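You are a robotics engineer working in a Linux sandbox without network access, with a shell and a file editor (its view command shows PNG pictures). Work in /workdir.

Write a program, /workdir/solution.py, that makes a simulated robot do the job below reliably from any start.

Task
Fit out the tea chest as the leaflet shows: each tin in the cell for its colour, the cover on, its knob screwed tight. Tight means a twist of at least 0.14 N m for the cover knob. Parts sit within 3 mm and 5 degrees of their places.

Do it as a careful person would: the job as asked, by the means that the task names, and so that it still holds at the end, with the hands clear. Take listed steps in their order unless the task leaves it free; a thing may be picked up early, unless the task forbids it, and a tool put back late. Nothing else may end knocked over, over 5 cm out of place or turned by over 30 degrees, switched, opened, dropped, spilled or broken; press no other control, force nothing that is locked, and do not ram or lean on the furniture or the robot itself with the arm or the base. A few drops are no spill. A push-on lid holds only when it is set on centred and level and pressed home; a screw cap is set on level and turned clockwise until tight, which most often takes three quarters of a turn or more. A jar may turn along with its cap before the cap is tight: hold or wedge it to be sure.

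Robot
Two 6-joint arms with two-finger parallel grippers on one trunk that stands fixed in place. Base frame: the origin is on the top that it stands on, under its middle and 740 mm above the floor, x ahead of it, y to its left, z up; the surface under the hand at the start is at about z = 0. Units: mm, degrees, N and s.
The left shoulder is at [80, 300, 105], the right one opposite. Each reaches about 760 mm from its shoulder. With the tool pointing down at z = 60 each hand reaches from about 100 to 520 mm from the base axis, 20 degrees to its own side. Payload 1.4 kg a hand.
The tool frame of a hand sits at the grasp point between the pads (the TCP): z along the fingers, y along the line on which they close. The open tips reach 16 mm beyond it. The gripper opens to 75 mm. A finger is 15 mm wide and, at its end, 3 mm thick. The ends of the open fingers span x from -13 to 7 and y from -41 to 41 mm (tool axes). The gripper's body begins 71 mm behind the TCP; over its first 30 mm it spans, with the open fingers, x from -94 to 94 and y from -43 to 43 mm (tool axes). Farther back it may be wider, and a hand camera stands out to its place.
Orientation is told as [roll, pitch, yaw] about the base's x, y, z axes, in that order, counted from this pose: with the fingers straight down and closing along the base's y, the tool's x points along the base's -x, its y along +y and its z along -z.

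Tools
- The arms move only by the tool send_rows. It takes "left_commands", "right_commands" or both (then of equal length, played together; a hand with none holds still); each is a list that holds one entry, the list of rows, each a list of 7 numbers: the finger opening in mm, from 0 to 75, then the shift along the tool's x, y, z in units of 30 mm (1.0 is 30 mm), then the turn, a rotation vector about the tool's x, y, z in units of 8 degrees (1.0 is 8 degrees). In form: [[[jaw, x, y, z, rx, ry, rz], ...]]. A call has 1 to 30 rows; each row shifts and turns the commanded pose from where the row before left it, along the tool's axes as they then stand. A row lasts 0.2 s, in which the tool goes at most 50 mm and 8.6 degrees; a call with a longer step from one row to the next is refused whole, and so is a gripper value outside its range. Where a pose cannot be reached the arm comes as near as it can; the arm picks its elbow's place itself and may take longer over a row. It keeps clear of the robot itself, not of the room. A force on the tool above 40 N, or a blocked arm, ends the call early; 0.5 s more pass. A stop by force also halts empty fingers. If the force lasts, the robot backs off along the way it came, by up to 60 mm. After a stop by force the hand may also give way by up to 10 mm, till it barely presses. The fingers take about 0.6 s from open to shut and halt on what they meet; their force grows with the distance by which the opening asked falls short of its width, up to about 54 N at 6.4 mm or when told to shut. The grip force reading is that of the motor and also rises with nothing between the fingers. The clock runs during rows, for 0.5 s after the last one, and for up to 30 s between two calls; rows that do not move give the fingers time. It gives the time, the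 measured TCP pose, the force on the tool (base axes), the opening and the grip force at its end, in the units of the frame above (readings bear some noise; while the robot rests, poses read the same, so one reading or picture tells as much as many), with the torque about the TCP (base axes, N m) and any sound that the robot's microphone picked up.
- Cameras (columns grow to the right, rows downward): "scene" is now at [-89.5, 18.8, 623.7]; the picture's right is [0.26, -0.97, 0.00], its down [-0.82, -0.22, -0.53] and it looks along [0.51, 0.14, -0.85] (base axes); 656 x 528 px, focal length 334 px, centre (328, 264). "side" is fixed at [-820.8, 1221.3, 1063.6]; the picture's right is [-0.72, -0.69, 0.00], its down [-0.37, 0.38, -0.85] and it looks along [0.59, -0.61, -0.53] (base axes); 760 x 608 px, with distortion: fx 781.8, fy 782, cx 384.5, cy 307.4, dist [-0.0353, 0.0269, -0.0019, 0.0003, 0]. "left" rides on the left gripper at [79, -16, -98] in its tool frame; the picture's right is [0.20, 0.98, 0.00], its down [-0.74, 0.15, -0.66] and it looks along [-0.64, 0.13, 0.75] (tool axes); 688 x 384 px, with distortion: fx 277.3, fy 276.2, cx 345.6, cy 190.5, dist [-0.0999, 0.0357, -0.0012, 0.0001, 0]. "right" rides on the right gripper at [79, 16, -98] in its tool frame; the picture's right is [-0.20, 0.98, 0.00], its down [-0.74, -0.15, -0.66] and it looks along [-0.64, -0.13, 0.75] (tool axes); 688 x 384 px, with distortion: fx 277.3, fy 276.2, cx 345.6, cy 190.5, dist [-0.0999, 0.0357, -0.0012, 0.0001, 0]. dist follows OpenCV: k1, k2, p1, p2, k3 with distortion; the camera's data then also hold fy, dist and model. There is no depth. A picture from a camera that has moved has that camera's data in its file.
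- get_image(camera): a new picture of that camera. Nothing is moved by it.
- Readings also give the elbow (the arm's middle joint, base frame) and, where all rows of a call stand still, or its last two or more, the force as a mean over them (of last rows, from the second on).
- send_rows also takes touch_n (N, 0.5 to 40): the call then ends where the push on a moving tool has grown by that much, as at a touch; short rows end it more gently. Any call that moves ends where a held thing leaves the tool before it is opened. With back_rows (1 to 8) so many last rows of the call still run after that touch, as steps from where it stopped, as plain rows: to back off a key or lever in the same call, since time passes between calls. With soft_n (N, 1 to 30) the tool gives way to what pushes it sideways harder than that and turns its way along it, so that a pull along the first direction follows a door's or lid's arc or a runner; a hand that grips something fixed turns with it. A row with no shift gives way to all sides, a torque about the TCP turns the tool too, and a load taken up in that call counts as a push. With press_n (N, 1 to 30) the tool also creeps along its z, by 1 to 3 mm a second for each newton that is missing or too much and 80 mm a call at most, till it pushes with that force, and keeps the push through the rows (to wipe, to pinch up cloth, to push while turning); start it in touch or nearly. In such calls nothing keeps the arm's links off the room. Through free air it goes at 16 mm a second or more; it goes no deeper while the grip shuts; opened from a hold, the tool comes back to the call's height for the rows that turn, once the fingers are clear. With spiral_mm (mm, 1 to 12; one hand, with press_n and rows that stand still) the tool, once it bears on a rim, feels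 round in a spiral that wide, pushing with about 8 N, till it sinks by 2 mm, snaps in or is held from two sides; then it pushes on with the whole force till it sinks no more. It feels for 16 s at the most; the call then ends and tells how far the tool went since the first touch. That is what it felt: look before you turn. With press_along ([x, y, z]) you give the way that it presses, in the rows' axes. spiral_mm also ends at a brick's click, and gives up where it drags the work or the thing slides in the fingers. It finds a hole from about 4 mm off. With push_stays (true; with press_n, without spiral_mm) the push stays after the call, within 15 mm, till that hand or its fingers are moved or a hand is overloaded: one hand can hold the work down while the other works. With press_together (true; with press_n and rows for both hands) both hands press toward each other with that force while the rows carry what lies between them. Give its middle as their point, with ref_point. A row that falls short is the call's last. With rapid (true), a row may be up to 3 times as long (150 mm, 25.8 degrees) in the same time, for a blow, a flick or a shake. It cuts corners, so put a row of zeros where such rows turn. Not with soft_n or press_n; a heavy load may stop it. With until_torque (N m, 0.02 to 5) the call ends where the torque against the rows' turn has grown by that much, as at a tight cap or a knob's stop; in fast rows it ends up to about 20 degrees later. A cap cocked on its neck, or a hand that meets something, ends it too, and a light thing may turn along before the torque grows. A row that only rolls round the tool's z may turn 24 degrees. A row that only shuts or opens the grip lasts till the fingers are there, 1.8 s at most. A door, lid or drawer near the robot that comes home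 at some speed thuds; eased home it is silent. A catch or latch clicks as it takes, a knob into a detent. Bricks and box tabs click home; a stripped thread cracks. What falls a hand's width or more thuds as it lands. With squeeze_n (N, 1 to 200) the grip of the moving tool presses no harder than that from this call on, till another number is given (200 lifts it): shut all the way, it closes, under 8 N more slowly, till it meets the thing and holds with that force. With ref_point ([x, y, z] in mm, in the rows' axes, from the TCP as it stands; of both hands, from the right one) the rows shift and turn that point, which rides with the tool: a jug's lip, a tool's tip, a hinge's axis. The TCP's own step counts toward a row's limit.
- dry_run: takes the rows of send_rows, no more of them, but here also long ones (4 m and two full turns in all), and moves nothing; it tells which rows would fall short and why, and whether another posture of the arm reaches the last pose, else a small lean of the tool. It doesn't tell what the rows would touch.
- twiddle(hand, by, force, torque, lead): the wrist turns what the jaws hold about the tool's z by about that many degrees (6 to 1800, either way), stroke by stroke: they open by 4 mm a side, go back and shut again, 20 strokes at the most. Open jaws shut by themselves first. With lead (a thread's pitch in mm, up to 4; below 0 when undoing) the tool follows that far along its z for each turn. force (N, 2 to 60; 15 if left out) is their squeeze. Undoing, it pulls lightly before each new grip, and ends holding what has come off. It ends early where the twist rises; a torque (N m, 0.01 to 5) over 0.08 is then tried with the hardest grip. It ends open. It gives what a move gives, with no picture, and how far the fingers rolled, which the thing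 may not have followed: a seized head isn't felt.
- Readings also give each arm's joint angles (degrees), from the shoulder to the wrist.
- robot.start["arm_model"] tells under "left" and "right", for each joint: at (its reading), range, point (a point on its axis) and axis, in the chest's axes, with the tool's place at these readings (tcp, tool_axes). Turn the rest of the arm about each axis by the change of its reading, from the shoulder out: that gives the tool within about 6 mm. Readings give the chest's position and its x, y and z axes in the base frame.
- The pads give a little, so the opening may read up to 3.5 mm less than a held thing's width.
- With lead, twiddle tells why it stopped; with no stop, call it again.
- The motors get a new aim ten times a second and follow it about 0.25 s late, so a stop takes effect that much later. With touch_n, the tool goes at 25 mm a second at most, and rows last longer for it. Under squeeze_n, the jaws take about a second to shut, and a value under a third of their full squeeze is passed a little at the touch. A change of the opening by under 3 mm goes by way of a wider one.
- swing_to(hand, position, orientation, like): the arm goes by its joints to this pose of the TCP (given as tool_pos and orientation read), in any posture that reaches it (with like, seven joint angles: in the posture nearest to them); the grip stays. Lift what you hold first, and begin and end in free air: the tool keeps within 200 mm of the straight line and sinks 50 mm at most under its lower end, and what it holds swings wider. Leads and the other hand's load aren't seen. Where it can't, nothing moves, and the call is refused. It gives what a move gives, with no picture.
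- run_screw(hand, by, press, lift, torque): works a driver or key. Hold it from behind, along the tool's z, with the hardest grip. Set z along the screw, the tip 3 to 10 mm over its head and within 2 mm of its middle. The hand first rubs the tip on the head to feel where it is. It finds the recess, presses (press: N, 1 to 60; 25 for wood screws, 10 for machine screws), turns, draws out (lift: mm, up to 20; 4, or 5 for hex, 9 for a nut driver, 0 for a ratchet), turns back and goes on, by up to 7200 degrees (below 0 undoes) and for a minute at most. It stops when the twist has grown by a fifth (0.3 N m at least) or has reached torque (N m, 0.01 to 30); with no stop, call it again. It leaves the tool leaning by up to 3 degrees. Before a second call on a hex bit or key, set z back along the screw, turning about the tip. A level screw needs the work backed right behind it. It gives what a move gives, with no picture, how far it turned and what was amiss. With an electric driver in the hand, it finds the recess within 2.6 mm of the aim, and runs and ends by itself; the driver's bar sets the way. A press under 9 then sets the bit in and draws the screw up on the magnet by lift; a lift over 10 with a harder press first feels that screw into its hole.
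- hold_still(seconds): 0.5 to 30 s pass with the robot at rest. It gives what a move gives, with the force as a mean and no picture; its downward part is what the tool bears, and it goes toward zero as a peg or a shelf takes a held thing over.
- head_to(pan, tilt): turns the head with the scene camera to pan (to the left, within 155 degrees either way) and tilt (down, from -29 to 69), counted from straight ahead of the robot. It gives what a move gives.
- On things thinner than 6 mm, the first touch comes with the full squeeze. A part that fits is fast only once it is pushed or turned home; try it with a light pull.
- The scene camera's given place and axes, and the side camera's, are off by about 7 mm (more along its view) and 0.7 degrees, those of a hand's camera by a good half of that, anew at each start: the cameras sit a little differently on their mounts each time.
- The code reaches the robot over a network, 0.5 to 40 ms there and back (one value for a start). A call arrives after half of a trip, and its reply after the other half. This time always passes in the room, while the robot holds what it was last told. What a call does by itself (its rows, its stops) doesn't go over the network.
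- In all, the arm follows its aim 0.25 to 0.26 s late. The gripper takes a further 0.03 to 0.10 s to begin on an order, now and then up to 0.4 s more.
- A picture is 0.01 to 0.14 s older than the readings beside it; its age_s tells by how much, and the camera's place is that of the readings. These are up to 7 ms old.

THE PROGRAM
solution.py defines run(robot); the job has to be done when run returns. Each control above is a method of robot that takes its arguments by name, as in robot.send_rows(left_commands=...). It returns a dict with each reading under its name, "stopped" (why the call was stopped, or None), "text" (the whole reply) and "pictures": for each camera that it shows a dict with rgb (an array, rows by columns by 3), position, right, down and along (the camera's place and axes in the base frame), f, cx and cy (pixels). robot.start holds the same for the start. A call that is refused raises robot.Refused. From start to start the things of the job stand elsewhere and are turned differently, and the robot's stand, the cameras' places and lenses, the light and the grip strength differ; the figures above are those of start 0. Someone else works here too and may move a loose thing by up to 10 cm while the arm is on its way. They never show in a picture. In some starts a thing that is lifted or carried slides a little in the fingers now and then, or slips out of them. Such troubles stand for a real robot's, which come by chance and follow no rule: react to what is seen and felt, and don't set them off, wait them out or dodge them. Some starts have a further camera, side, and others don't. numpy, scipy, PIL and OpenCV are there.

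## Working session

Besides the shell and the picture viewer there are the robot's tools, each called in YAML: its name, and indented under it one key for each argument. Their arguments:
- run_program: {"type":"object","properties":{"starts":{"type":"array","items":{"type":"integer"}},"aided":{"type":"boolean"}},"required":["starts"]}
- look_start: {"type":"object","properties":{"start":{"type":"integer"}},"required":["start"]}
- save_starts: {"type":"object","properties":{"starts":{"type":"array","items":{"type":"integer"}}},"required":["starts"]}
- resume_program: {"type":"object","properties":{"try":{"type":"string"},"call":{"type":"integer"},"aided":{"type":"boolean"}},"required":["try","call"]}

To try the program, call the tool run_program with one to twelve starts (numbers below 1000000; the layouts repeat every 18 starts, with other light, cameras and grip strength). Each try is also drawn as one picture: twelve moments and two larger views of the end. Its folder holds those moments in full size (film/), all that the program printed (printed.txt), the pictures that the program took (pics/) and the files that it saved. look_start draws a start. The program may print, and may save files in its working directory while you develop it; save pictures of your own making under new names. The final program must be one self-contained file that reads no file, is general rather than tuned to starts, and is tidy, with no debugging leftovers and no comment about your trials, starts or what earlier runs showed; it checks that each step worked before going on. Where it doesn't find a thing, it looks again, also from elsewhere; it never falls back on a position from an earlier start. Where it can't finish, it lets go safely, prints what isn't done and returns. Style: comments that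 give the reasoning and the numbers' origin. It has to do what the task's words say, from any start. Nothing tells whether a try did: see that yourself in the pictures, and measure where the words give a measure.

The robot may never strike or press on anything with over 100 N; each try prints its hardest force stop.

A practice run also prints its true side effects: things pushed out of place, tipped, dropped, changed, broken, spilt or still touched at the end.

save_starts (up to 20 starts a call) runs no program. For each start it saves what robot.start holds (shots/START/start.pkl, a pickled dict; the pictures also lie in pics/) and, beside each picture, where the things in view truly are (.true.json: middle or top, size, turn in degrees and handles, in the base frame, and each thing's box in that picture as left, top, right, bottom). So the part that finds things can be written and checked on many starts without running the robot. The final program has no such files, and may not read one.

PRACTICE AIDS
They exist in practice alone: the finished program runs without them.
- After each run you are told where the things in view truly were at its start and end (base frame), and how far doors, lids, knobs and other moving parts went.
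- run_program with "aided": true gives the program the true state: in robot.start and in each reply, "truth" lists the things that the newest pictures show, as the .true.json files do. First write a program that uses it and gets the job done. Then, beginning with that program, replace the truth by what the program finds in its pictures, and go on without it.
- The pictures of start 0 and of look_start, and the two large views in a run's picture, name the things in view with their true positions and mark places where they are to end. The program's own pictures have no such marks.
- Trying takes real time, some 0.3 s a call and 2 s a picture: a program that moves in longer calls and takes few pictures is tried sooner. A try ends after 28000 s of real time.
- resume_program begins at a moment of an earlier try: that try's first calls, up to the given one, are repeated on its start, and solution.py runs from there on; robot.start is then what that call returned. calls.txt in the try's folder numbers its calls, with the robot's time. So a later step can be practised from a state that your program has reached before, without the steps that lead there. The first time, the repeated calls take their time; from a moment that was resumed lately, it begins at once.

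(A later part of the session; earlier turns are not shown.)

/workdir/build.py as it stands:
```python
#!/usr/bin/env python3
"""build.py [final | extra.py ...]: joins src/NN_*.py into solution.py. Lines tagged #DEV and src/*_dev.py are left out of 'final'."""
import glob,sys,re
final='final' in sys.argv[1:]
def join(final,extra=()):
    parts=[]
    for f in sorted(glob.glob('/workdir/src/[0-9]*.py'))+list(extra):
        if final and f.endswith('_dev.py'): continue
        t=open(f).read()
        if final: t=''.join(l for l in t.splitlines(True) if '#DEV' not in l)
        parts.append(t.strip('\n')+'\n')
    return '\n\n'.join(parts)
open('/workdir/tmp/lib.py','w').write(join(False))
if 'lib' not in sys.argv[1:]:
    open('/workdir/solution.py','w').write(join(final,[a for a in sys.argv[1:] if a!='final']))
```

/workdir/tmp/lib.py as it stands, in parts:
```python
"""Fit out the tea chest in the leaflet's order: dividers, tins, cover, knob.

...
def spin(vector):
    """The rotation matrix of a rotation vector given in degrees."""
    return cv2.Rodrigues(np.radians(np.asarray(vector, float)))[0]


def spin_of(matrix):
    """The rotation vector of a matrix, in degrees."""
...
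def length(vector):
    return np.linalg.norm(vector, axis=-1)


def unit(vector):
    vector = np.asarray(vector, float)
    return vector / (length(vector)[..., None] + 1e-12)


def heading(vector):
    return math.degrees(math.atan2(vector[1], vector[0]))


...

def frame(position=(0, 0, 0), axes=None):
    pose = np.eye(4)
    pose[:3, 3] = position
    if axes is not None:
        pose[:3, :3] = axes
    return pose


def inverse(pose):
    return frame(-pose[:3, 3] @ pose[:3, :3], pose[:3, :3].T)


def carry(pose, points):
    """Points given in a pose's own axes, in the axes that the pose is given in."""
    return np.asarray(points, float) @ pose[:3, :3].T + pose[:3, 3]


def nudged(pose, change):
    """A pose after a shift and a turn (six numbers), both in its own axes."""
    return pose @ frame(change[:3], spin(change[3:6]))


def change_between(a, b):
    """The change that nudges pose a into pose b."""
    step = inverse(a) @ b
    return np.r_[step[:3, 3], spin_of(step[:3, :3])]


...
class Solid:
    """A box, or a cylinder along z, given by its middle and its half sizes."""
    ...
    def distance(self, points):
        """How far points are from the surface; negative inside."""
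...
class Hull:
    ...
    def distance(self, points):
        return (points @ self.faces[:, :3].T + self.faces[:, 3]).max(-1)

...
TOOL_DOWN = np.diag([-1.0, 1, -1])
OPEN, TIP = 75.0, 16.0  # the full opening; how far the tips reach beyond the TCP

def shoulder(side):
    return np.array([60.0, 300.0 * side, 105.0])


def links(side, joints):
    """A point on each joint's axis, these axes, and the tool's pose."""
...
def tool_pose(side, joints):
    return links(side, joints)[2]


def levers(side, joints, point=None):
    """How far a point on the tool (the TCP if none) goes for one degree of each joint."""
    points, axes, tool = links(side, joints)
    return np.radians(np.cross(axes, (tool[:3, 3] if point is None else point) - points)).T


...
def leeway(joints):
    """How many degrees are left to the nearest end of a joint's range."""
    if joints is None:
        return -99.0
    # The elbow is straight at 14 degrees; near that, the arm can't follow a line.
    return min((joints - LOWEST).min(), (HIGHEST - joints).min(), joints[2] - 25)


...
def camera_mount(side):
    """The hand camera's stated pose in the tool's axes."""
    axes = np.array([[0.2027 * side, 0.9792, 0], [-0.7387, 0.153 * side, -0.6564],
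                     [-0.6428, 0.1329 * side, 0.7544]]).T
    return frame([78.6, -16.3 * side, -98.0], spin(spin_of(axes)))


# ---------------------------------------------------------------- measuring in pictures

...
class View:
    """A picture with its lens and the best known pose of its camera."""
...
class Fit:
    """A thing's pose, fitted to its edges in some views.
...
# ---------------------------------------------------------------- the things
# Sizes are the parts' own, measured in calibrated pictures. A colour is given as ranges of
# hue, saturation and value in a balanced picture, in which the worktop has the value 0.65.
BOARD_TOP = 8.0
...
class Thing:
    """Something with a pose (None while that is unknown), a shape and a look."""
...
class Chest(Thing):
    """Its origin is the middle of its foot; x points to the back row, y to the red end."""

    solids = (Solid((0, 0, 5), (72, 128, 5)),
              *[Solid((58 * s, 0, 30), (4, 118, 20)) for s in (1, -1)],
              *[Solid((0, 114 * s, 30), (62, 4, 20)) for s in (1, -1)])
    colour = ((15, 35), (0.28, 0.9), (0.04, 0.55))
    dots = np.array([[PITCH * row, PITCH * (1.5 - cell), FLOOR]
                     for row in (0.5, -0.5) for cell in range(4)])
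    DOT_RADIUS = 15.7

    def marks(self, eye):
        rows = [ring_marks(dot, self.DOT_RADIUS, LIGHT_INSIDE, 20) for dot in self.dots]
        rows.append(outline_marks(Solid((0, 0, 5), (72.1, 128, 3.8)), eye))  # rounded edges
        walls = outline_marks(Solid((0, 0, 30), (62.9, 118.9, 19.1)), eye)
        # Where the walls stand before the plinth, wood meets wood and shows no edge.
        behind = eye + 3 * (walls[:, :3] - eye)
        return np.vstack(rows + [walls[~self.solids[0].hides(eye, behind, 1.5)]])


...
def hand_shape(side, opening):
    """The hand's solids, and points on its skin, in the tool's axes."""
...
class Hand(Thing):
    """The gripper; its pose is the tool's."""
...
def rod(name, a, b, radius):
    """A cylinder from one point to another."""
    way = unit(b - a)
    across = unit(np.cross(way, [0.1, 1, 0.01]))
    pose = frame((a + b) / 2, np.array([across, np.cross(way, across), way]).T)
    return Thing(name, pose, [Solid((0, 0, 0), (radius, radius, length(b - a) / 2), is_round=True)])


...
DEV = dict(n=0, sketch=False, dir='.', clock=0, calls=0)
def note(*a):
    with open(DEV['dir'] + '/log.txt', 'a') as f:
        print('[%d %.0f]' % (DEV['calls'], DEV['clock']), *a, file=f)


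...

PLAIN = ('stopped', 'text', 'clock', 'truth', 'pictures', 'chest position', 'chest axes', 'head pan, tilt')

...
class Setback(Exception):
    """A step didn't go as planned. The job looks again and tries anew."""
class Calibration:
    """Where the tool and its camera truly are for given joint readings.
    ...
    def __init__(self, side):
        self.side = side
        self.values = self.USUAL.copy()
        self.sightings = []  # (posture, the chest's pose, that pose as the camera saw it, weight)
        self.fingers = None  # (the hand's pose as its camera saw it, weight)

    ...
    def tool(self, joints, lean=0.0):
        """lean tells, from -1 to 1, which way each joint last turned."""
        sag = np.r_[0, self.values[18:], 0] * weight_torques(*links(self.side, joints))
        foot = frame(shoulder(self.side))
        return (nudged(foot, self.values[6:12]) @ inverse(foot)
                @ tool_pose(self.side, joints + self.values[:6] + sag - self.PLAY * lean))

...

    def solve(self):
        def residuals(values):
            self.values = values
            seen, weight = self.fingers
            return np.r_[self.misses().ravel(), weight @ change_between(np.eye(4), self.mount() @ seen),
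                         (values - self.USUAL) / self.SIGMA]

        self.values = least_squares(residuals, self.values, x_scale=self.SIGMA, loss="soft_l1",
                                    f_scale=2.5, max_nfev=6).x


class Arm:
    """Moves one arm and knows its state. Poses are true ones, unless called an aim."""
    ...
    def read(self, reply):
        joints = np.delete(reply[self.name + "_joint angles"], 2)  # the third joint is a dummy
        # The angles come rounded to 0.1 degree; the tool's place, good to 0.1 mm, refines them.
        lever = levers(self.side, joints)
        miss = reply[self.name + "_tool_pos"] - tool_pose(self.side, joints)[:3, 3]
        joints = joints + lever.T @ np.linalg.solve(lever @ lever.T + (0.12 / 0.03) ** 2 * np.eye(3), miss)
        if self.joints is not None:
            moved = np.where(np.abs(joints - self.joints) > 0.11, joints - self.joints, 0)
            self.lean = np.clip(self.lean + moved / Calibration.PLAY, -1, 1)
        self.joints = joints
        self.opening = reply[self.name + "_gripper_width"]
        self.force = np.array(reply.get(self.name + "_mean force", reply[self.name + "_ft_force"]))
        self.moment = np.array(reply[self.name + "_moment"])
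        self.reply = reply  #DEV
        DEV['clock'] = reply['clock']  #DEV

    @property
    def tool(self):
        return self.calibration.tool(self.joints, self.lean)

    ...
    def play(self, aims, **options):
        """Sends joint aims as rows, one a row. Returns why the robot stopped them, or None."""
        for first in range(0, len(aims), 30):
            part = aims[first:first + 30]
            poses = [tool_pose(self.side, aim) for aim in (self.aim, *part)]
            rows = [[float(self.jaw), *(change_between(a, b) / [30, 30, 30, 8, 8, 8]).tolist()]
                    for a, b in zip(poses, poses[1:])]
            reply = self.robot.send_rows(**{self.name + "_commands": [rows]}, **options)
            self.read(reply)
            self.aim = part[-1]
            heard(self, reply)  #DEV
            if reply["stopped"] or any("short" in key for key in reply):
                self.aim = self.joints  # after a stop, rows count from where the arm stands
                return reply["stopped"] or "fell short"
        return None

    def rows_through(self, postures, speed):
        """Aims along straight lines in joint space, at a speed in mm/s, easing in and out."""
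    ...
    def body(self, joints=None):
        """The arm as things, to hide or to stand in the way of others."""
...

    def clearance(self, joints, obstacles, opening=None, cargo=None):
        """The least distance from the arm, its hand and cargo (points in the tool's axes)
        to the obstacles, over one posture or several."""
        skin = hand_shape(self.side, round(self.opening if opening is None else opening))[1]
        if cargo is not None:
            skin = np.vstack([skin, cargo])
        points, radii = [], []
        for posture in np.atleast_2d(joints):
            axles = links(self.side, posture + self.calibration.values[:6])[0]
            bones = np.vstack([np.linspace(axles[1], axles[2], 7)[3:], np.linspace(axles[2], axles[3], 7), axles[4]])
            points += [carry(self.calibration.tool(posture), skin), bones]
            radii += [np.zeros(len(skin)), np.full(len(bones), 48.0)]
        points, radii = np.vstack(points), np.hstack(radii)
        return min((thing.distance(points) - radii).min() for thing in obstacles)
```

View /workdir/tmp/a.png

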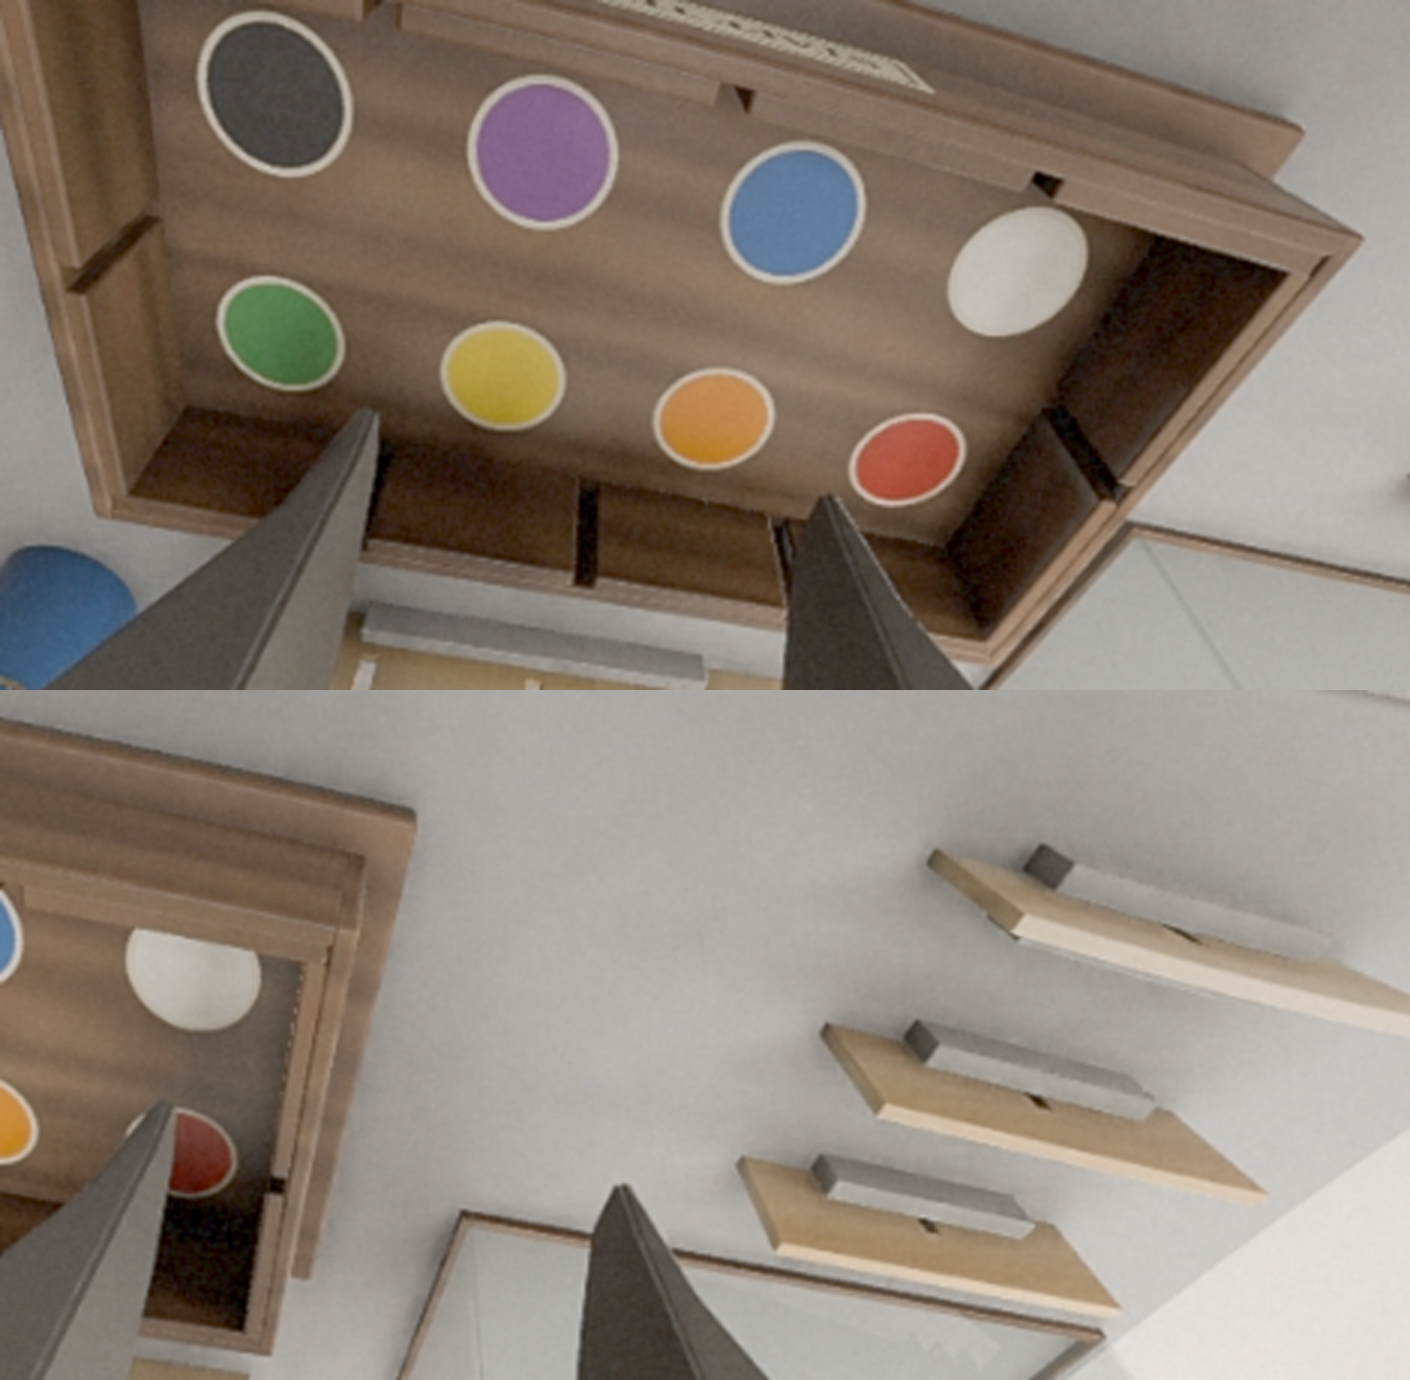

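```bash
cd /workdir && python3 - <<'E'
p='src/40_things.py';t=open(p).read()
t=t.replace('''Solid((58 * s, 0, 30), (4, 118, 20))''','''Solid((58.5 * s, 0, 30), (4.5, 119, 20))''').replace('''Solid((0, 114 * s, 30), (62, 4, 20))''','''Solid((0, 114.5 * s, 30), (63, 4.5, 20))''')
open(p,'w').write(t)
p='src/45_dev.py';t=open(p).read()
t=t[:t.index("PLAIN = (")]
t+='''PLAIN = ('stopped', 'text', 'clock', 'truth', 'pictures', 'chest position', 'chest axes', 'head pan, tilt', 'taken')


class Watched:
    def __init__(self, robot):
        self.robot, self.start, self.Refused = robot, robot.start, robot.Refused
        DEV['truth'] = robot.start.get('truth')
        DEV['t0'] = time.time()

    def __getattr__(self, name):
        def call(**kw):
            DEV['calls'] += 1
            reply = getattr(self.robot, name)(**kw)
            DEV['truth'] = reply.get('truth') or DEV['truth']
            DEV['clock'] = reply.get('clock', DEV['clock'])
            odd = {k: v for k, v in reply.items() if k not in PLAIN and not k.startswith(('left_', 'right_')) and 'allow a turn' not in k}
            if odd or reply['stopped']:
                note('REPLY', name, reply['stopped'], odd)
            return reply
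        return call


def heard(arm):
    with open('moves.txt', 'a') as f:
        print(DEV['calls'], arm.name[0], 'at', arm.tool[:3, 3].round(1), 'q', arm.joints.round(0), 'lag', arm.aim - arm.joints, 'F', arm.force.round(1), 'M', arm.moment, 'w', arm.opening, file=f)


def keep(arm, view, picture):
    pickle.dump(dict(picture={k: v for k, v in picture.items() if k != 'rgb'}, pose=view.pose, truth=DEV['truth'], arms=[(a.side, a.joints, a.opening, a.calibration.values) for a in DEV['job'].arms], **(dict(tool=arm.tool, side=arm.side, opening=arm.opening, joints=arm.joints, lean=arm.lean, values=arm.calibration.values) if arm else {})), open('v%03d.pkl' % DEV['calls'], 'wb'))


def truth(name):
    return [(t['centre'], t['yaw'], t['tilt'], t['foot_top_z']) for t in DEV['truth'] or [] if name in t['name']]


class Saver(pickle.Pickler):
    def persistent_id(self, obj):
        if isinstance(obj, Watched):
            return ('robot',)
        if isinstance(obj, View):
            return ('view',)
        if isinstance(obj, type) and globals().get(obj.__name__) is obj:
            return ('class', obj.__name__)


def checkpoint(job, label):
    with open('ck_%d_%s.pk' % (DEV['calls'], label.replace(' ', '')), 'wb') as f:
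        Saver(f).dump((job, DEV['calls']))
    note('CHECKPOINT', label, 'real %.0f cpu %.0f' % (time.time() - DEV['t0'], time.process_time()))


def restored(robot, data):
    import io, base64, zlib

    class Loader(pickle.Unpickler):
        def persistent_load(self, key):
            return robot if key[0] == 'robot' else None if key[0] == 'view' else globals()[key[1]]
    job, DEV['calls'] = Loader(io.BytesIO(zlib.decompress(base64.b64decode(data)) if isinstance(data, str) else data)).load()
    DEV['job'] = job
    return job


SAVED = None
'''
open(p,'w').write(t)
p='src/50_arm.py';t=open(p).read()
t=t.replace("heard(self, reply)  #DEV","heard(self)  #DEV").replace("        DEV['clock'] = reply['clock']  #DEV\n","")
t=t[:t.index("    def clearance(")]
t+='''    def clearances(self, postures, obstacles, opening=None, cargo=None):
        """For each posture, the least distance from the arm, its hand and a cargo (points in
        the tool's axes) to the obstacles."""
        skin = hand_shape(self.side, round(self.opening if opening is None else opening))[1]
        if cargo is not None:
            skin = np.vstack([skin, cargo])
        points = []
        for posture in postures:
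            axles = links(self.side, posture + self.calibration.values[:6])[0]
            points.append(np.vstack([np.linspace(axles[1], axles[2], 7)[3:6],
                                     np.linspace(axles[2], axles[3], 7), axles[4],
                                     carry(self.calibration.tool(posture), skin)]))
        points, radii = np.array(points), np.r_[[48.0] * 11, np.zeros(len(skin))]
        return np.min([(thing.distance(points) - radii).min(1) for thing in obstacles], 0)

    def lifted(self, joints, height):
        """A posture with the hand higher. Only shoulder and elbow turn, so that the tool
        leans outward: pointing straight down, it can't rise far."""
        joints = joints.copy()
        for _ in range(4):
            lever = levers(self.side, joints)[:, 1:3]
            joints[1:3] += np.linalg.solve(lever.T @ lever + 0.5 * np.eye(2), lever[2] * height / 4)
            joints[2] = max(joints[2], 30)
        return joints

    def route(self, goal, obstacles):
        """The lowest way to a posture that keeps 25 mm from all obstacles, or, near its
        ends, as much as these have. None if there is no such way."""
        start, cargo = self.joints, carry(self.grip, self.load.skin()) if self.load else None
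        ways = [[goal]]
        for height in (30, 70, 120, 190):
            high_start, high_goal = self.lifted(start, height), self.lifted(goal, height)
            ways += [[(high_start + high_goal) / 2, goal], [high_start, high_goal, goal]]
        for way in ways:
            corners = [start, *way]
            postures = np.vstack([np.linspace(a, b, 2 + int(np.abs((b - a) * SWEEP).max() / 25))
                                  for a, b in zip(corners, corners[1:])])
            gaps = self.clearances(postures, obstacles, max(self.opening, self.jaw), cargo)
            ends = [gaps[end] - 2 + 0.15 * np.abs((postures - postures[end]) * SWEEP).max(1)
                    for end in (0, -1)]
            if min(map(leeway, way)) > 1.5 and (gaps >= np.minimum(25, np.minimum(*ends))).all():
                return way
        return None
'''
open(p,'w').write(t)
p='src/20_kinematics.py';t=open(p).read()
t=t.replace("OPEN, TIP =","SWEEP = np.array([7, 7, 6, 4, 3, 2.0])  # about how many mm the hand goes for a degree of each joint\nOPEN, TIP =")
open(p,'w').write(t)
p='build.py';t=open(p).read()
t=t.replace("""    open('/workdir/solution.py','w').write(join(final,[a for a in sys.argv[1:] if a!='final']))""","""    t=join(final,[a for a in sys.argv[1:] if a.endswith('.py')])
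    for a in sys.argv[1:]:
        if a.endswith('.pk'):
            import base64,zlib
            t=t.replace('SAVED = None','SAVED = %r'%base64.b64encode(zlib.compress(open(a,'rb').read())).decode())
    open('/workdir/solution.py','w').write(t)""")
open(p,'w').write(t)
E
cat > src/60_bench.py <<'E'
# ---------------------------------------------------------------- the workplace


class Bench:
    """What is known of the workplace, and how the arms get about and look around in it."""

    REST = np.array([0.0, -40, 105, 75, 90, 0])  # the hand high and drawn in

    def __init__(self, robot):
        self.robot = robot
        self.arms = [Arm(robot, "left"), Arm(robot, "right")]
        self.chest = Chest("tea chest")
        self.parts = []
        self.worktop = Thing("worktop", frame(), [Solid((0, 0, -50), (2000, 2000, 50))])
        head = np.array(robot.start["pictures"]["scene"]["position"])
        self.mast = [rod("mast", 0 * Z, 75 * Z, 52), rod("mast", 60 * Z, head - [45, 0, 110], 28),
                     rod("mast", head - [45, 0, 130], head + [-20, 0, 60], 50)]
        self.fixtures = [self.worktop, *self.mast]

    def place_fixtures(self):
        """The board lies under the chest, the leaflet leans behind it, the wall is to its right."""
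        kit = frame(self.chest.place * [1, 1, 0])
        self.board = Thing("board", kit, [Solid((25, 0, 0), (160, 430, BOARD_TOP))])
        self.leaflet = Thing("leaflet", nudged(kit, [196, 0, 0, 0, 30, 0]),
                             [Solid((20, 0, 160), (20, 200, 160))])
        wall = Thing("wall", kit, [Solid((0, -720, 0), (2000, 100, 2000)),
                                   Solid((490, 0, 0), (100, 2000, 2000))])
        self.fixtures += [self.board, self.leaflet, wall]

    def things(self, *left_out):
        return [thing for thing in (self.chest, *self.parts)
                if thing.pose is not None and thing not in left_out
                and all(thing is not arm.load for arm in self.arms)]

    def other(self, arm):
        return self.arms[arm is self.arms[0]]

    def obstacles(self, arm, *left_out):
        found = self.things(*left_out) + self.fixtures + self.other(arm).body()
        if not self.parts or any(part.pose is None for part in self.parts):
            # What hasn't been found may be anywhere, and as high as the cover's stud.
            found.append(Thing("unseen", frame(), [Solid((0, 0, 0), (2000, 2000, 100))]))
        return found

    def travel(self, arm, joints):
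        way = arm.route(joints, self.obstacles(arm))
        if way is None:
            raise Setback("there is no free way for the %s arm" % arm.name)
        stop = arm.play(arm.rows_through(way, 220))
        if stop:
            raise Setback("the %s arm was stopped on its way: %s" % (arm.name, stop))

    def vantages(self, arm, target, distances, count=400):
        """Random postures from which the hand's camera sees a point past the fingertips."""
        dice, mount, found = np.random.default_rng(1), arm.calibration.mount(), []
        outward = heading(target - shoulder(arm.side))
        for _ in range(count):
            axes = (spin(outward * Z) @ spin([dice.uniform(-40, 40), dice.uniform(-50, 5), 0])
                    @ spin(dice.uniform(-115, 115) * Z) @ TOOL_DOWN)
            sight = axes @ mount[:3, :3] @ unit([dice.uniform(-0.3, 0.3), -0.3, 1])
            eye = target - sight * dice.uniform(*distances)
            joints = arm.calibration.joints(frame(eye - axes @ mount[:3, 3], axes), 1)
            if sight[2] < -0.6 and leeway(joints) > 6:
                found.append(joints)
        return found

    def sight_chest(self, arm, view, doubt):
        """Notes how a view shows the chest, for the arm's calibration."""
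        others = self.other(arm).body()
        fit = Fit(self.chest, [view], self.chest.pose, doubt, others)
        fit = Fit(self.chest, [view], fit.pose, [3, 3, 3, 1, 1, 1], others)
        note('sight', arm.name, change_between(self.chest.pose, fit.pose), fit.count, '%.2f' % fit.share)  #DEV
        if fit.count < 90 or fit.share < 0.7:
            return False
        weight = Calibration.weight(fit.spread, [0.3] * 3 + [0.06] * 3)
        arm.calibration.sightings.append(
            ((arm.joints, arm.lean), self.chest.pose, inverse(view.pose) @ fit.pose, weight))
        return True

    def calibrate(self, arm):
        """Looks at the chest from postures as unlike each other as can be, and fits the
        arm's errors to what it sees of the chest and of its own fingers."""
        postures = np.array(self.vantages(arm, self.chest.place + 20 * Z, (220, 330), 700))
        postures = postures[arm.clearances(postures, self.obstacles(arm)) > 40]
        # The first view, made with all errors still in, is the one nearest to the rest posture.
        chosen = [postures[length(postures - self.REST).argmin()]]
        while len(chosen) < 10:
            apart = np.min([length((postures - one) / postures.std(0)) for one in chosen], 0)
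            chosen.append(postures[apart.argmax()])
        views = []
        while chosen:
            chosen.sort(key=lambda joints: -np.abs(joints - arm.joints).max())
            arm.jaw = OPEN if len(chosen) % 2 else 30.0
            self.travel(arm, chosen.pop())
            arm.play([arm.aim])
            view = arm.view()
            known = len(arm.calibration.sightings)
            seen = self.sight_chest(arm, view, np.array([16, 16, 10, 2.5, 2.5, 3]) / (1 + known / 3))
            view.pose, view.screens = np.eye(4), []
            views.append((view, arm.opening))
            if seen:
                arm.calibration.see_fingers(view, arm.opening)
                arm.calibration.solve()
        misses = arm.calibration.misses()
        note('calibrated', arm.name, arm.calibration.values, 'misses', np.sqrt((misses ** 2).mean(1)))  #DEV
E
python3 - <<'E'
p='/workdir/src/50_arm.py';t=open(p).read()
t=t.replace("""        self.fingers = None  # (the hand's pose as its camera saw it, weight)""","""        self.fingers = []    # (the hand's pose as its camera saw it, weight)""")
t=t.replace("""    def solve(self):
        def residuals(values):
            self.values = values
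            seen, weight = self.fingers
            return np.r_[self.misses().ravel(), weight @ change_between(np.eye(4), self.mount() @ seen),
                         (values - self.USUAL) / self.SIGMA]
""","""    def see_fingers(self, view, opening):
        hand = Hand(self.side, opening, None)
        fit = Fit(hand, [view], inverse(camera_mount(self.side)), [4, 4, 4, 0.6, 0.6, 0.6])
        note('fingers', opening, change_between(inverse(camera_mount(self.side)), fit.pose), fit.count, '%.2f' % fit.share, np.sqrt(np.diag(fit.spread)))  #DEV
        if fit.share > 0.5:
            self.fingers.append((fit.pose, self.weight(fit.spread, [0.8, 0.4, 0.8, 0.1, 0.1, 0.1])))

    def solve(self):
        def residuals(values):
            self.values = values
            fingers = [weight @ change_between(np.eye(4), self.mount() @ seen) / len(self.fingers) ** 0.5
                       for seen, weight in self.fingers]
            return np.r_[self.misses().ravel(), np.ravel(fingers), (values - self.USUAL) / self.SIGMA]
""")
open(p,'w').write(t)
E
cat > tmp/e1.py <<'E'
def run(robot):
    robot = Watched(robot)
    job = DEV['job'] = Bench(robot)
    c = truth('long divider')[0][0]
    job.chest.pose = frame([338, c[1], 8])
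    job.place_fixtures()
    for arm in job.arms:
        arm.play(arm.rows_through([arm.lifted(arm.joints, 70), job.REST], 220))
    for pan, tilt in ((35, 58), (-35, 58), (0, 58)):
        robot.head_to(pan=pan, tilt=tilt)
        p = robot.get_image(camera='scene')['pictures']['scene']
        keep(None, View(p), p)
    for arm in job.arms[::-1]:
        job.calibrate(arm)
        job.travel(arm, job.REST)
    checkpoint(job, 'cal')
E
./build.py tmp/e1.py && cd tmp && cat > fake.py <<'E'
from lib import *
class Fake:
    Refused=Exception
    def __init__(s,n): s.start=pickle.load(open('/workdir/shots/%d/start.pkl'%n,'rb'))
E
python3 -c "
from fake import *
for n,y0 in((4,15),(0,215),(2,-185)):
  job=Bench(Fake(n));job.chest.pose=frame([338,y0,8]);job.place_fixtures()
  for a in job.arms:
    print(a.joints,tool_pose(a.side,a.joints)[:3,3],job.robot.start[a.name+'_orientation'],spin_of(tool_pose(a.side,a.joints)[:3,:3]@TOOL_DOWN),tool_pose(a.side,a.lifted(a.joints,70))[:3,3],tool_pose(a.side,job.REST)[:3,3]);a.joints=job.REST
  for a in job.arms:
    t=time.time();P=np.array(job.vantages(a,job.chest.place+20*Z,(220,330),700));c=a.clearances(P,job.obstacles(a));print(len(P),(c>40).sum(),P[c>40].std(0),time.time()-t,a.route(P[c>40][0],job.obstacles(a)))
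"
```

```text
[ 0.47 24.69 75.4  81.   89.61  0.5 ] [393.41 295.73 121.58] [-0.4, 1.1, 0.1] [-0.38  1.1   0.03] [392.11 295.74 190.89] [227.75 300.   252.79]
[ 0.41 25.41 73.73 81.82 89.6   0.8 ] [ 396.68 -295.82  124.24] [0.4, 1.0, -0.4] [ 0.39  0.96 -0.4 ] [ 395.36 -295.83  193.59] [ 227.75 -300.    252.79]
247 75 [16.61 12.13 13.67 10.23 21.99 66.11] 0.849555492401123 [array([ 58.14,   4.93,  80.62,  76.75, 111.82, -42.1 ])]
240 69 [14.09 13.2  15.86 11.18 19.58 69.53] 0.7813928127288818 [array([36.68, 18.35, 61.86, 81.8 , 68.33, 42.65])]
[ 0.41 24.83 74.73 80.71 89.7   0.5 ] [397.26 296.32 122.99] [-0.3, 0.3, 0.1] [-0.3   0.27  0.09] [395.97 296.33 192.32] [227.75 300.   252.79]
[ 0.48 25.33 73.61 82.79 89.61  0.5 ] [ 393.06 -295.73  125.98] [0.4, 1.7, -0.1] [ 0.37  1.72 -0.03] [ 391.71 -295.74  195.32] [ 227.75 -300.    252.79]
243 64 [22.51 13.73  9.88  6.49 21.6  62.37] 0.7923989295959473 [array([ 35.99, -16.17,  99.47,  81.83, 113.57, -35.26])]
111 18 [ 8.17  9.12 17.38 14.27 15.42 75.43] 0.42778468132019043 [array([ 51.41,  38.64,  41.93,  73.65,  73.67, -91.17])]
[ 0.48 24.68 78.6  77.02 89.71  0.6 ] [397.17 295.85 106.94] [-0.3, 0.3, 0.1] [-0.29  0.31  0.12] [396.03 295.86 176.13] [227.75 300.   252.79]
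[-58.71   1.8  102.87  74.87  90.61 -58.51] [ 161.18 -542.09  124.79] [-0.7, 0.3, -0.2] [-0.71  0.28 -0.2 ] [ 160.51 -540.98  193.8 ] [ 227.75 -300.    252.79]
144 25 [11.71 10.76 17.18 13.24 22.02 61.04] 0.49274682998657227 [array([51.88, 11.35, 84.58, 45.57, 68.56, 30.95])]
252 65 [20.77 12.51  9.47  6.76 20.71 63.73] 0.8057956695556641 [array([ 4.79, -7.21, 90.34, 81.39, 66.75, 36.63])]
```

run_program:
  starts: [4,0]
  aided: true

```text
start 4: the program ran to its end; ended at 93 s after 70 calls; force stops 0; side effects: none; picture: runs/006_start4/film.png
truly, at the start (base frame, mm): long divider middle [478.0, 15.0, 27.0], turned -90.0 degrees; short divider middle [248.0, 315.0, 27.0], turned -90.0 degrees; short divider middle [293.0, 315.0, 27.0], turned -90.0 degrees; short divider middle [338.0, 315.0, 27.0], turned -90.0 degrees; breakfast tea tin middle [252.0, -454.0, 35.0], turned 116.0 degrees; ginger tea tin middle [248.0, -205.0, 43.0], turned -147.0 degrees; lemon tea tin middle [262.0, -359.0, 43.0], turned -37.0 degrees; mint tea tin middle [73.0, -116.0, 35.0], turned -175.0 degrees; jasmine tea tin middle [174.0, -160.0, 35.0], turned -28.0 degrees; earl grey tea tin middle [491.0, -151.0, 43.0], turned 75.0 degrees; berry tea tin middle [466.0, -349.0, 43.0], turned 16.0 degrees; assam tea tin middle [353.0, -267.0, 43.0], turned -106.0 degrees; chest cover middle [443.0, 307.0, 56.0], turned -90.0 degrees; cover knob middle [159.0, -116.0, 16.0], turned 15.0 degrees; prep board middle [363.0, 15.0, 11.0], turned -90.0 degrees; tea chest middle [338.0, 15.0, 33.0], turned -90.0 degrees
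truly, at the end (base frame, mm): long divider middle [478.0, 15.0, 27.0], turned -90.0 degrees; short divider middle [248.0, 315.0, 27.0], turned -90.0 degrees; short divider middle [293.0, 315.0, 27.0], turned -90.0 degrees; short divider middle [338.0, 315.0, 27.0], turned -90.0 degrees; breakfast tea tin middle [252.0, -454.0, 35.0], turned 116.0 degrees; ginger tea tin middle [248.0, -205.0, 43.0], turned -147.0 degrees; lemon tea tin middle [262.0, -359.0, 43.0], turned -37.0 degrees; mint tea tin middle [73.0, -116.0, 35.0], turned -175.0 degrees; jasmine tea tin middle [174.0, -160.0, 35.0], turned -28.0 degrees; earl grey tea tin middle [491.0, -151.0, 43.0], turned 75.0 degrees; berry tea tin middle [466.0, -349.0, 43.0], turned 16.0 degrees; assam tea tin middle [353.0, -267.0, 43.0], turned -106.0 degrees; chest cover middle [443.0, 307.0, 56.0], turned -90.0 degrees; cover knob middle [159.0, -116.0, 16.0], turned 15.0 degrees; tea chest middle [338.0, 15.0, 33.0], turned -90.0 degrees; prep board middle [363.0, 15.0, 11.0], turned -90.0 degrees

start 0: the program crashed; ended at 43 s after 38 calls; force stops 0; side effects: none; picture: runs/006_start0/film.png
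truly, at the start (base frame, mm): long divider middle [478.0, 215.0, 27.0], turned -90.0 degrees; short divider middle [248.0, 515.0, 27.0], turned -90.0 degrees; short divider middle [293.0, 515.0, 27.0], turned -90.0 degrees; short divider middle [338.0, 515.0, 27.0], turned -90.0 degrees; breakfast tea tin middle [126.0, 46.0, 35.0], turned 77.0 degrees; ginger tea tin middle [184.0, 146.0, 39.0], turned 102.0 degrees; lemon tea tin middle [103.0, -155.0, 35.0], turned -39.0 degrees; mint tea tin middle [367.0, 40.0, 43.0], turned 157.0 degrees; jasmine tea tin middle [443.0, -28.0, 43.0], turned -178.0 degrees; earl grey tea tin middle [246.0, -280.0, 35.0], turned 57.0 degrees; berry tea tin middle [294.0, -55.0, 43.0], turned -80.0 degrees; assam tea tin middle [206.0, 0.0, 43.0], turned 179.0 degrees; chest cover middle [443.0, 507.0, 56.0], turned -90.0 degrees; cover knob middle [119.0, 503.0, 16.0], turned -10.0 degrees; tea chest middle [338.0, 215.0, 33.0], turned -90.0 degrees; prep board middle [363.0, 215.0, 11.0], turned -90.0 degrees
truly, at the end (base frame, mm): long divider middle [478.0, 215.0, 27.0], turned -90.0 degrees; short divider middle [248.0, 515.0, 27.0], turned -90.0 degrees; short divider middle [293.0, 515.0, 27.0], turned -90.0 degrees; short divider middle [338.0, 515.0, 27.0], turned -90.0 degrees; breakfast tea tin middle [126.0, 46.0, 35.0], turned 77.0 degrees; ginger tea tin middle [184.0, 146.0, 39.0], turned 102.0 degrees; lemon tea tin middle [103.0, -155.0, 35.0], turned -39.0 degrees; mint tea tin middle [367.0, 40.0, 43.0], turned 157.0 degrees; jasmine tea tin middle [443.0, -28.0, 43.0], turned -178.0 degrees; earl grey tea tin middle [246.0, -280.0, 35.0], turned 57.0 degrees; berry tea tin middle [294.0, -55.0,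 43.0], turned -80.0 degrees; assam tea tin middle [206.0, 0.0, 43.0], turned 179.0 degrees; chest cover middle [443.0, 507.0, 56.0], turned -90.0 degrees; cover knob middle [119.0, 503.0, 16.0], turned -10.0 degrees; tea chest middle [338.0, 215.0, 33.0], turned -90.0 degrees; prep board middle [363.0, 215.0, 11.0], turned -90.0 degrees
Traceback (most recent call last):
  File "solution.py", line 1068, in run
    job.travel(arm, job.REST)
    ~~~~~~~~~~^^^^^^^^^^^^^^^
  File "solution.py", line 994, in travel
    raise Setback("there is no free way for the %s arm" % arm.name)
<run_path>.Setback: there is no free way for the right arm
```

```bash
cd /workdir; cut -c1-200 runs/006_start4/log.txt; cut -c1-150 runs/006_start4/moves.txt | head -24; grep -v fingers runs/006_start0/log.txt | cut -c1-250; tail -2 runs/006_start0/moves.txt; wc -l solution.py
```

```text
[11 13] sight right [-11.36   5.69   6.81   2.04   2.74  -2.54] 180 0.98
[11 13] fingers 30.2 [ 3.57  3.41 -4.08 -0.62  0.2   0.46] 55 0.85 [0.25 0.07 0.74 0.09 0.29 0.23]
[14 16] sight right [-2.63  3.26 -0.23  0.33  2.01 -1.38] 210 1.00
[14 16] fingers 75.0 [ 2.01  2.95 -2.51 -0.71  0.29 -0.14] 59 0.91 [0.14 0.19 0.38 0.17 0.19 0.4 ]
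[17 19] sight right [ 3.97  2.09 -4.48 -0.67 -0.22 -0.15] 245 0.98
[17 19] fingers 30.0 [ 3.17  3.24 -3.41 -0.56  0.04  0.23] 57 0.88 [0.26 0.07 0.71 0.1  0.27 0.23]
[20 22] sight right [ 1.82  1.23  1.02  0.38 -0.33 -0.04] 174 1.00
[20 22] fingers 74.9 [ 1.88  3.05 -2.02 -0.53  0.32  0.14] 54 0.83 [0.16 0.2  0.41 0.17 0.2  0.42]
[23 27] sight right [-0.72 -0.14  0.65 -0.29  0.08 -0.15] 181 0.99
[23 27] fingers 30.2 [ 3.45  3.28 -4.03 -0.5   0.04  0.18] 58 0.89 [0.25 0.07 0.74 0.09 0.28 0.23]
[26 30] sight right [-0.15  0.3   0.28 -0.03  0.26 -0.02] 181 0.95
[26 30] fingers 74.9 [ 1.93  2.98 -2.39 -0.52  0.18 -0.01] 62 0.95 [0.12 0.18 0.38 0.16 0.19 0.38]
[29 35] sight right [-0.29  0.92 -0.32  0.18  0.31 -0.05] 246 1.00
[29 35] fingers 30.2 [ 4.87  3.62 -6.56 -0.64 -0.07 -0.24] 50 0.77 [0.27 0.08 0.7  0.11 0.26 0.22]
[32 39] sight right [ 0.35 -0.31  0.19 -0.09  0.09  0.08] 237 0.98
[32 39] fingers 74.7 [ 1.93  3.14 -2.58 -0.47  0.11  0.2 ] 61 0.94 [0.15 0.19 0.41 0.16 0.2  0.4 ]
[35 42] sight right [-0.45 -0.77  0.1  -0.14 -0.02 -0.02] 253 0.97
[35 42] fingers 30.2 [ 3.12  3.47 -3.58 -0.57 -0.    0.69] 59 0.91 [0.25 0.07 0.73 0.09 0.28 0.22]
[38 45] sight right [ 0.43 -1.01 -0.12 -0.02 -0.03 -0.22] 255 0.95
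[38 45] fingers 75.0 [ 1.93  3.09 -2.51 -0.38  0.19  0.19] 65 1.00 [0.12 0.18 0.41 0.16 0.19 0.38]
[38 45] calibrated right [ 0.12 -0.09  0.58  1.14  0.3  -4.02  7.94  2.69 -0.36  0.3  -0.75  0.03 -2.4  -0.51  4.01 -0.31 -0.28 -0.41  0.05  0.07  0.28  0.95] misses [0.8  0.61 0.91 0.68 0.86 0.42 1.1
[42 55] sight left [-14.87  12.01 -13.25   1.04   4.33  -1.  ] 189 0.96
[42 55] fingers 30.2 [ 2.68  1.31 -1.38 -0.26 -0.08  0.38] 58 0.89 [0.25 0.08 0.75 0.1  0.29 0.22]
[45 58] sight left [ 6.59  6.29 -2.97  0.42  2.1  -0.29] 133 0.99
[45 58] fingers 74.9 [ 0.02  1.95  2.33 -0.62  0.55  0.05] 55 0.85 [0.16 0.2  0.46 0.18 0.23 0.43]
[48 62] sight left [ 3.02 -3.2   4.02 -0.85  0.93 -0.5 ] 262 1.00
[48 62] fingers 30.2 [ 4.28  0.44 -3.81  0.32  0.45  0.01] 55 0.85 [0.23 0.1  0.64 0.1  0.29 0.22]
[51 65] sight left [-1.49 -0.82  0.12 -0.45  0.7  -0.05] 181 0.98
[51 65] fingers 74.7 [ 0.09  2.34  2.41 -0.34  0.22  0.67] 48 0.74 [0.15 0.21 0.42 0.19 0.22 0.43]
[54 72] sight left [ 0.65  0.31 -0.38  0.07 -0.21 -0.07] 171 0.97
[54 72] fingers 30.0 [ 2.4   1.38 -0.78 -0.26  0.03  0.07] 57 0.88 [0.28 0.08 0.77 0.1  0.28 0.23]
[57 76] sight left [-0.51 -0.11 -0.59  0.05 -0.17 -0.06] 167 1.00
[57 76] fingers 74.7 [ 0.07  2.09  2.38 -0.27  0.19  0.41] 52 0.80 [0.2  0.19 0.47 0.18 0.22 0.42]
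[60 79] sight left [ 1.08 -0.03 -0.25 -0.16 -0.03 -0.04] 224 1.00
[60 79] fingers 30.2 [ 1.89  1.53  0.26 -0.28  0.24 -0.08] 58 0.89 [0.27 0.08 0.77 0.1  0.29 0.23]
[63 82] sight left [ 0.6   0.52  0.03 -0.13 -0.28  0.01] 199 1.00
[63 82] fingers 74.3 [ 0.3   2.1   2.09 -0.25  0.25  0.47] 63 0.97 [0.16 0.17 0.46 0.16 0.22 0.39]
[66 86] sight left [ 0.01 -0.14 -0.16 -0.03 -0.11 -0.08] 182 1.00
[66 86] fingers 29.6 [ 2.53  1.38 -1.15 -0.37 -0.06 -0.01] 57 0.88 [0.27 0.08 0.74 0.1  0.28 0.22]
[69 90] sight left [ 0.2  -0.29  0.32  0.24 -0.26  0.25] 163 0.97
[69 90] fingers 74.5 [ 0.22  2.06  2.27 -0.31  0.28  0.39] 60 0.92 [0.17 0.18 0.47 0.18 0.21 0.42]
[69 90] calibrated left [  0.16   0.17   0.36  -3.48   1.15   0.97 -12.43  -1.64   3.32   0.26  -1.13  -0.04  -1.19   0.29  -0.86  -0.14  -0.21  -0.28   0.06   0.07   0.26   0.87] misses [0.66 0.89 1.
[70 93] CHECKPOINT cal real 96 cpu 18
1 l at [224.5 298.3 249.2] q [  0. -40. 105.  75.  90.   0.] lag [-0.21 -0.11  0.19 -0.3   0.11 -0.1 ] F [0.4 0.8 0.3] M [ 0.02  0.02 -0.01] w 75.0
2 r at [ 221.6 -299.3  250.2] q [ -1. -40. 104.  76.  89.  -1.] lag [ 0.72  0.02  0.61 -1.12  0.98  0.5 ] F [-0.2  0.3  1.5] M [ 0.   -0.03 -0.01] w 7
9 r at [245.7 -83.9 185. ] q [ 29. -25. 122.  41.  61.  36.] lag [ 0.22  0.16  0.82 -0.5  -0.92  0.24] F [ 0.6 -0.1  0.3] M [-0.07  0.05 -0.01] w 30.2
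10 r at [245.6 -83.9 184.9] q [ 29. -25. 122.  41.  61.  36.] lag [ 0.21  0.16  0.81 -0.5  -0.92  0.24] F [ 0.2 -0.3  1.1] M [-0.04 -0.01 -0.04] w 30.
12 r at [313.6 -86.3 198.4] q [ 14.  -2. 104.  55.  42.  43.] lag [-0.05  0.61 -0.76  0.51 -0.43  0.51] F [-1.5 -0.3  0. ] M [-0.05 -0.06 -0.03] w 75.
13 r at [313.5 -86.3 198.5] q [ 14.  -1. 104.  55.  42.  43.] lag [-0.02  0.59 -0.74  0.43 -0.34  0.51] F [-1.5  0.3 -0.8] M [-0.03 -0.05  0.  ] w 75.
15 r at [403.5 -41.1 191.9] q [18. 28. 66. 78. 50. 75.] lag [ 0.17  0.81 -0.96  0.44  0.47  0.4 ] F [-2.9 -1.1 -1.7] M [ 0.08 -0.05  0.04] w 30.0
16 r at [404.3 -41.  191.9] q [18. 29. 66. 78. 50. 75.] lag [ 0.19  0.54 -0.56  0.22  0.47  0.41] F [-3.2 -1.1 -1.6] M [0.03 0.04 0.04] w 30.0
18 r at [347.1  45.3 171.7] q [46. 28. 59. 77. 91. 87.] lag [ 0.08 -0.78 -0.74 -0.42  0.44  0.1 ] F [-1.1 -1.5 -2.1] M [0.   0.04 0.04] w 74.9
19 r at [346.9  45.5 171.8] q [46. 28. 59. 77. 91. 87.] lag [ 0.08 -0.78 -0.73 -0.41  0.54  0.2 ] F [ 0.1 -0.5 -1. ] M [ 0.02  0.06 -0.01] w 74.9
21 r at [236.  -81.1 186.2] q [ 66.  -2.  94.  74. 119.  26.] lag [ 0.13 -0.69  0.54 -0.46  0.69 -0.5 ] F [0.3 2.7 2. ] M [-0.05  0.06  0.01] w 30.2
22 r at [235.5 -81.6 186.1] q [ 66.  -2.  94.  74. 119.  26.] lag [ 0.06 -0.59  0.4  -0.51  0.67 -0.5 ] F [0.8 1.7 1.3] M [0.02 0.04 0.  ] w 30.2
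24 r at [259.8 -76.5 173.2] q [ 46.  -8. 102.  59.  82.  -4.] lag [-0.49 -0.43  0.38 -0.31 -0.76 -0.41] F [0.3 0.5 1. ] M [-0.01  0.04 -0.03] w 74.9
25 r at [259.9 -76.7 173.1] q [ 46.  -8. 102.  59.  82.  -4.] lag [-0.44 -0.4   0.33 -0.29 -0.73 -0.42] F [0.9 1.5 1.2] M [-0.02 -0.06 -0.03] w 74.9
27 r at [313.1  42.7 173.4] q [ 72.  30.  67.  78. 126. -67.] lag [ 0.27  0.71 -0.61  0.11  0.71 -0.57] F [-0.1 -3.7 -1.8] M [ 0.1   0.02 -0.02] w 30.
28 r at [313.1  42.9 173.4] q [ 72.  30.  67.  78. 126. -67.] lag [ 0.27  0.72 -0.63  0.19  0.71 -0.57] F [-0.4 -3.3 -1.6] M [0.01 0.03 0.03] w 30.2
30 r at [322.  -58.8 160.5] q [  49.   10.   86.   79.   89. -107.] lag [-0.42 -0.22 -0.16  0.35 -0.25 -0.64] F [2.  2.8 1.2] M [-0.05 -0.02 -0.06] w 
31 r at [322.1 -58.9 160.5] q [  49.   10.   86.   79.   89. -107.] lag [-0.44 -0.23 -0.17  0.34 -0.34 -0.64] F [0.6 1.4 0.8] M [-0.03  0.01 -0.02] w 
33 r at [252.9 -96.5 184.4] q [ 70. -20. 117.  60. 114. -85.] lag [ 0.48 -0.28  0.66 -0.64  0.79  0.61] F [0.1 0.3 1.2] M [-0.06  0.05  0.07] w 30.2
34 r at [252.2 -96.7 184. ] q [ 70. -20. 117.  60. 114. -84.] lag [ 0.3  -0.2   0.51 -0.67  0.69  0.5 ] F [0.6 1.1 1. ] M [-0.09  0.04  0.02] w 30.2
36 r at [296.2 -74.8 192.9] q [  58.  -27.  127.   37.  102. -102.] lag [-0.05 -0.28  0.43 -0.44 -0.14 -0.34] F [-0.1  1.2  1.6] M [-0.05  0.02 -0.05]
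37 r at [296.3 -75.  192.9] q [  58.  -27.  127.   37.  102. -102.] lag [-0.02 -0.28  0.42 -0.44 -0.15 -0.34] F [-0.1  1.6  1.1] M [-0.01  0.06 -0.04]
39 r at [ 228.9 -301.7  242.5] q [  0. -40. 106.  74.  90.  -1.] lag [-0.21 -0.11 -0.91  0.5  -0.09  0.8 ] F [ 1.2  1.2 -1.6] M [-0.07 -0.05  0.02] w 
40 l at [293.4 159.  182.4] q [30. -4. 95. 72. 86. -7.] lag [ 0.39  0.35 -0.3  -0.71 -0.75 -0.22] F [-1.6  2.8 -2.1] M [0.06 0.05 0.03] w 30.2
[11 13] sight right [ -0.57 -17.18 -18.96  -3.19   2.87  -0.49] 189 0.92
[14 16] sight right [-1.43  0.09  5.86 -0.71  1.56  0.53] 240 0.99
[17 19] sight right [ 0.39 -1.03  0.41 -0.41  1.26 -0.03] 189 0.92
[20 21] sight right [ 0.17 -0.34  1.31  0.   -0.35 -0.06] 204 0.97
[23 24] sight right [-0.16 -0.62 -0.13  0.05  0.32 -0.17] 223 0.92
[26 31] sight right [-3.39  2.21  0.02  0.56  0.42  0.29] 192 0.91
[29 34] sight right [ 0.92 -1.11  0.46 -0.26 -0.25 -0.02] 268 0.96
[32 37] sight right [ 0.44 -0.2  -0.48 -0.09 -0.08 -0.02] 258 0.98
[35 40] sight right [ 0.3   0.28 -0.12  0.15 -0.35  0.05] 252 0.96
[38 43] sight right [ 0.6  -0.09  0.06  0.06 -0.   -0.14] 190 0.95
[38 43] calibrated right [ -0.09  -0.51   0.3   -2.77  -0.46  -0.32 -11.82  -1.17   0.73  -0.61  -0.31  -0.03  -3.26  -2.08  -1.07   0.18   0.16   0.21   0.03  -0.04   0.24   0.94] misses [0.89 0.75 1.09 0.53 1.05 1.43 0.75 0.35 0.81 0.81]
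36 r at [302.6 127.1 204.2] q [  67.   10.   96.   31.   99. -105.] lag [-0.33 -1.    0.98 -0.77 -0.4  -0.53] F [0.6 3.8 2.2] M [-0.06  0.04 -0.06] w 75.0
37 r at [302.7 126.8 203.9] q [  67.   10.   96.   31.   99. -105.] lag [-0.26 -0.94  0.88 -0.75 -0.29 -0.33] F [0.2 1.8 1. ] M [ 0.01  0.01 -0.03] w 75.0
1069 solution.py
```

```bash
cd /workdir && cat > tmp/e2.py <<'E'
def run(robot):
    robot = Watched(robot)
    job = restored(robot, SAVED)
    arm = job.arms[0]; arm.jaw = 0.
    q0 = arm.calibration.joints(frame([338, 15, 90], spin(-90 * Z) @ TOOL_DOWN))
    arm.play(arm.rows_through([arm.lifted(q0, 80), q0], 220))
    L = []
    def rec(tag, c):
        L.append((tag, c, np.delete(arm.reply['left_joint angles'], 2) - q0, arm.joints - q0, arm.tool[:3, 3], arm.force, arm.moment))
    for k in list(range(1, 11)) + list(range(9, -11, -1)) + list(range(-9, 6)):
        arm.play([q0 + .12 * k * np.array([1, 0, 0, 1, 1, 1])]); rec('wrist', .12 * k)
    for k in list(range(1, 11)) + list(range(9, -11, -1)) + list(range(-9, 6)):
        arm.play([q0 + .2 * k * np.array([0, 1, -1, 0, 0, 0])]); rec('big', .2 * k)
    for n in (2, 2, 2, 5, 5, 5, 10, 10, 10):
        d = np.array([1.5, -3, -3, 2.5, 2.5, 2.5])
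        arm.play([q0 + d * .5, q0 + d, q0 + d] + [q0 + d * a for a in np.linspace(1, 0, n + 1)[1:]]); rec('app', n)
    pickle.dump(L, open('L.pkl', 'wb'))
E
./build.py tmp/e2.py runs/006_start4/ck_70_cal.pk
```

```text
(no output)
```

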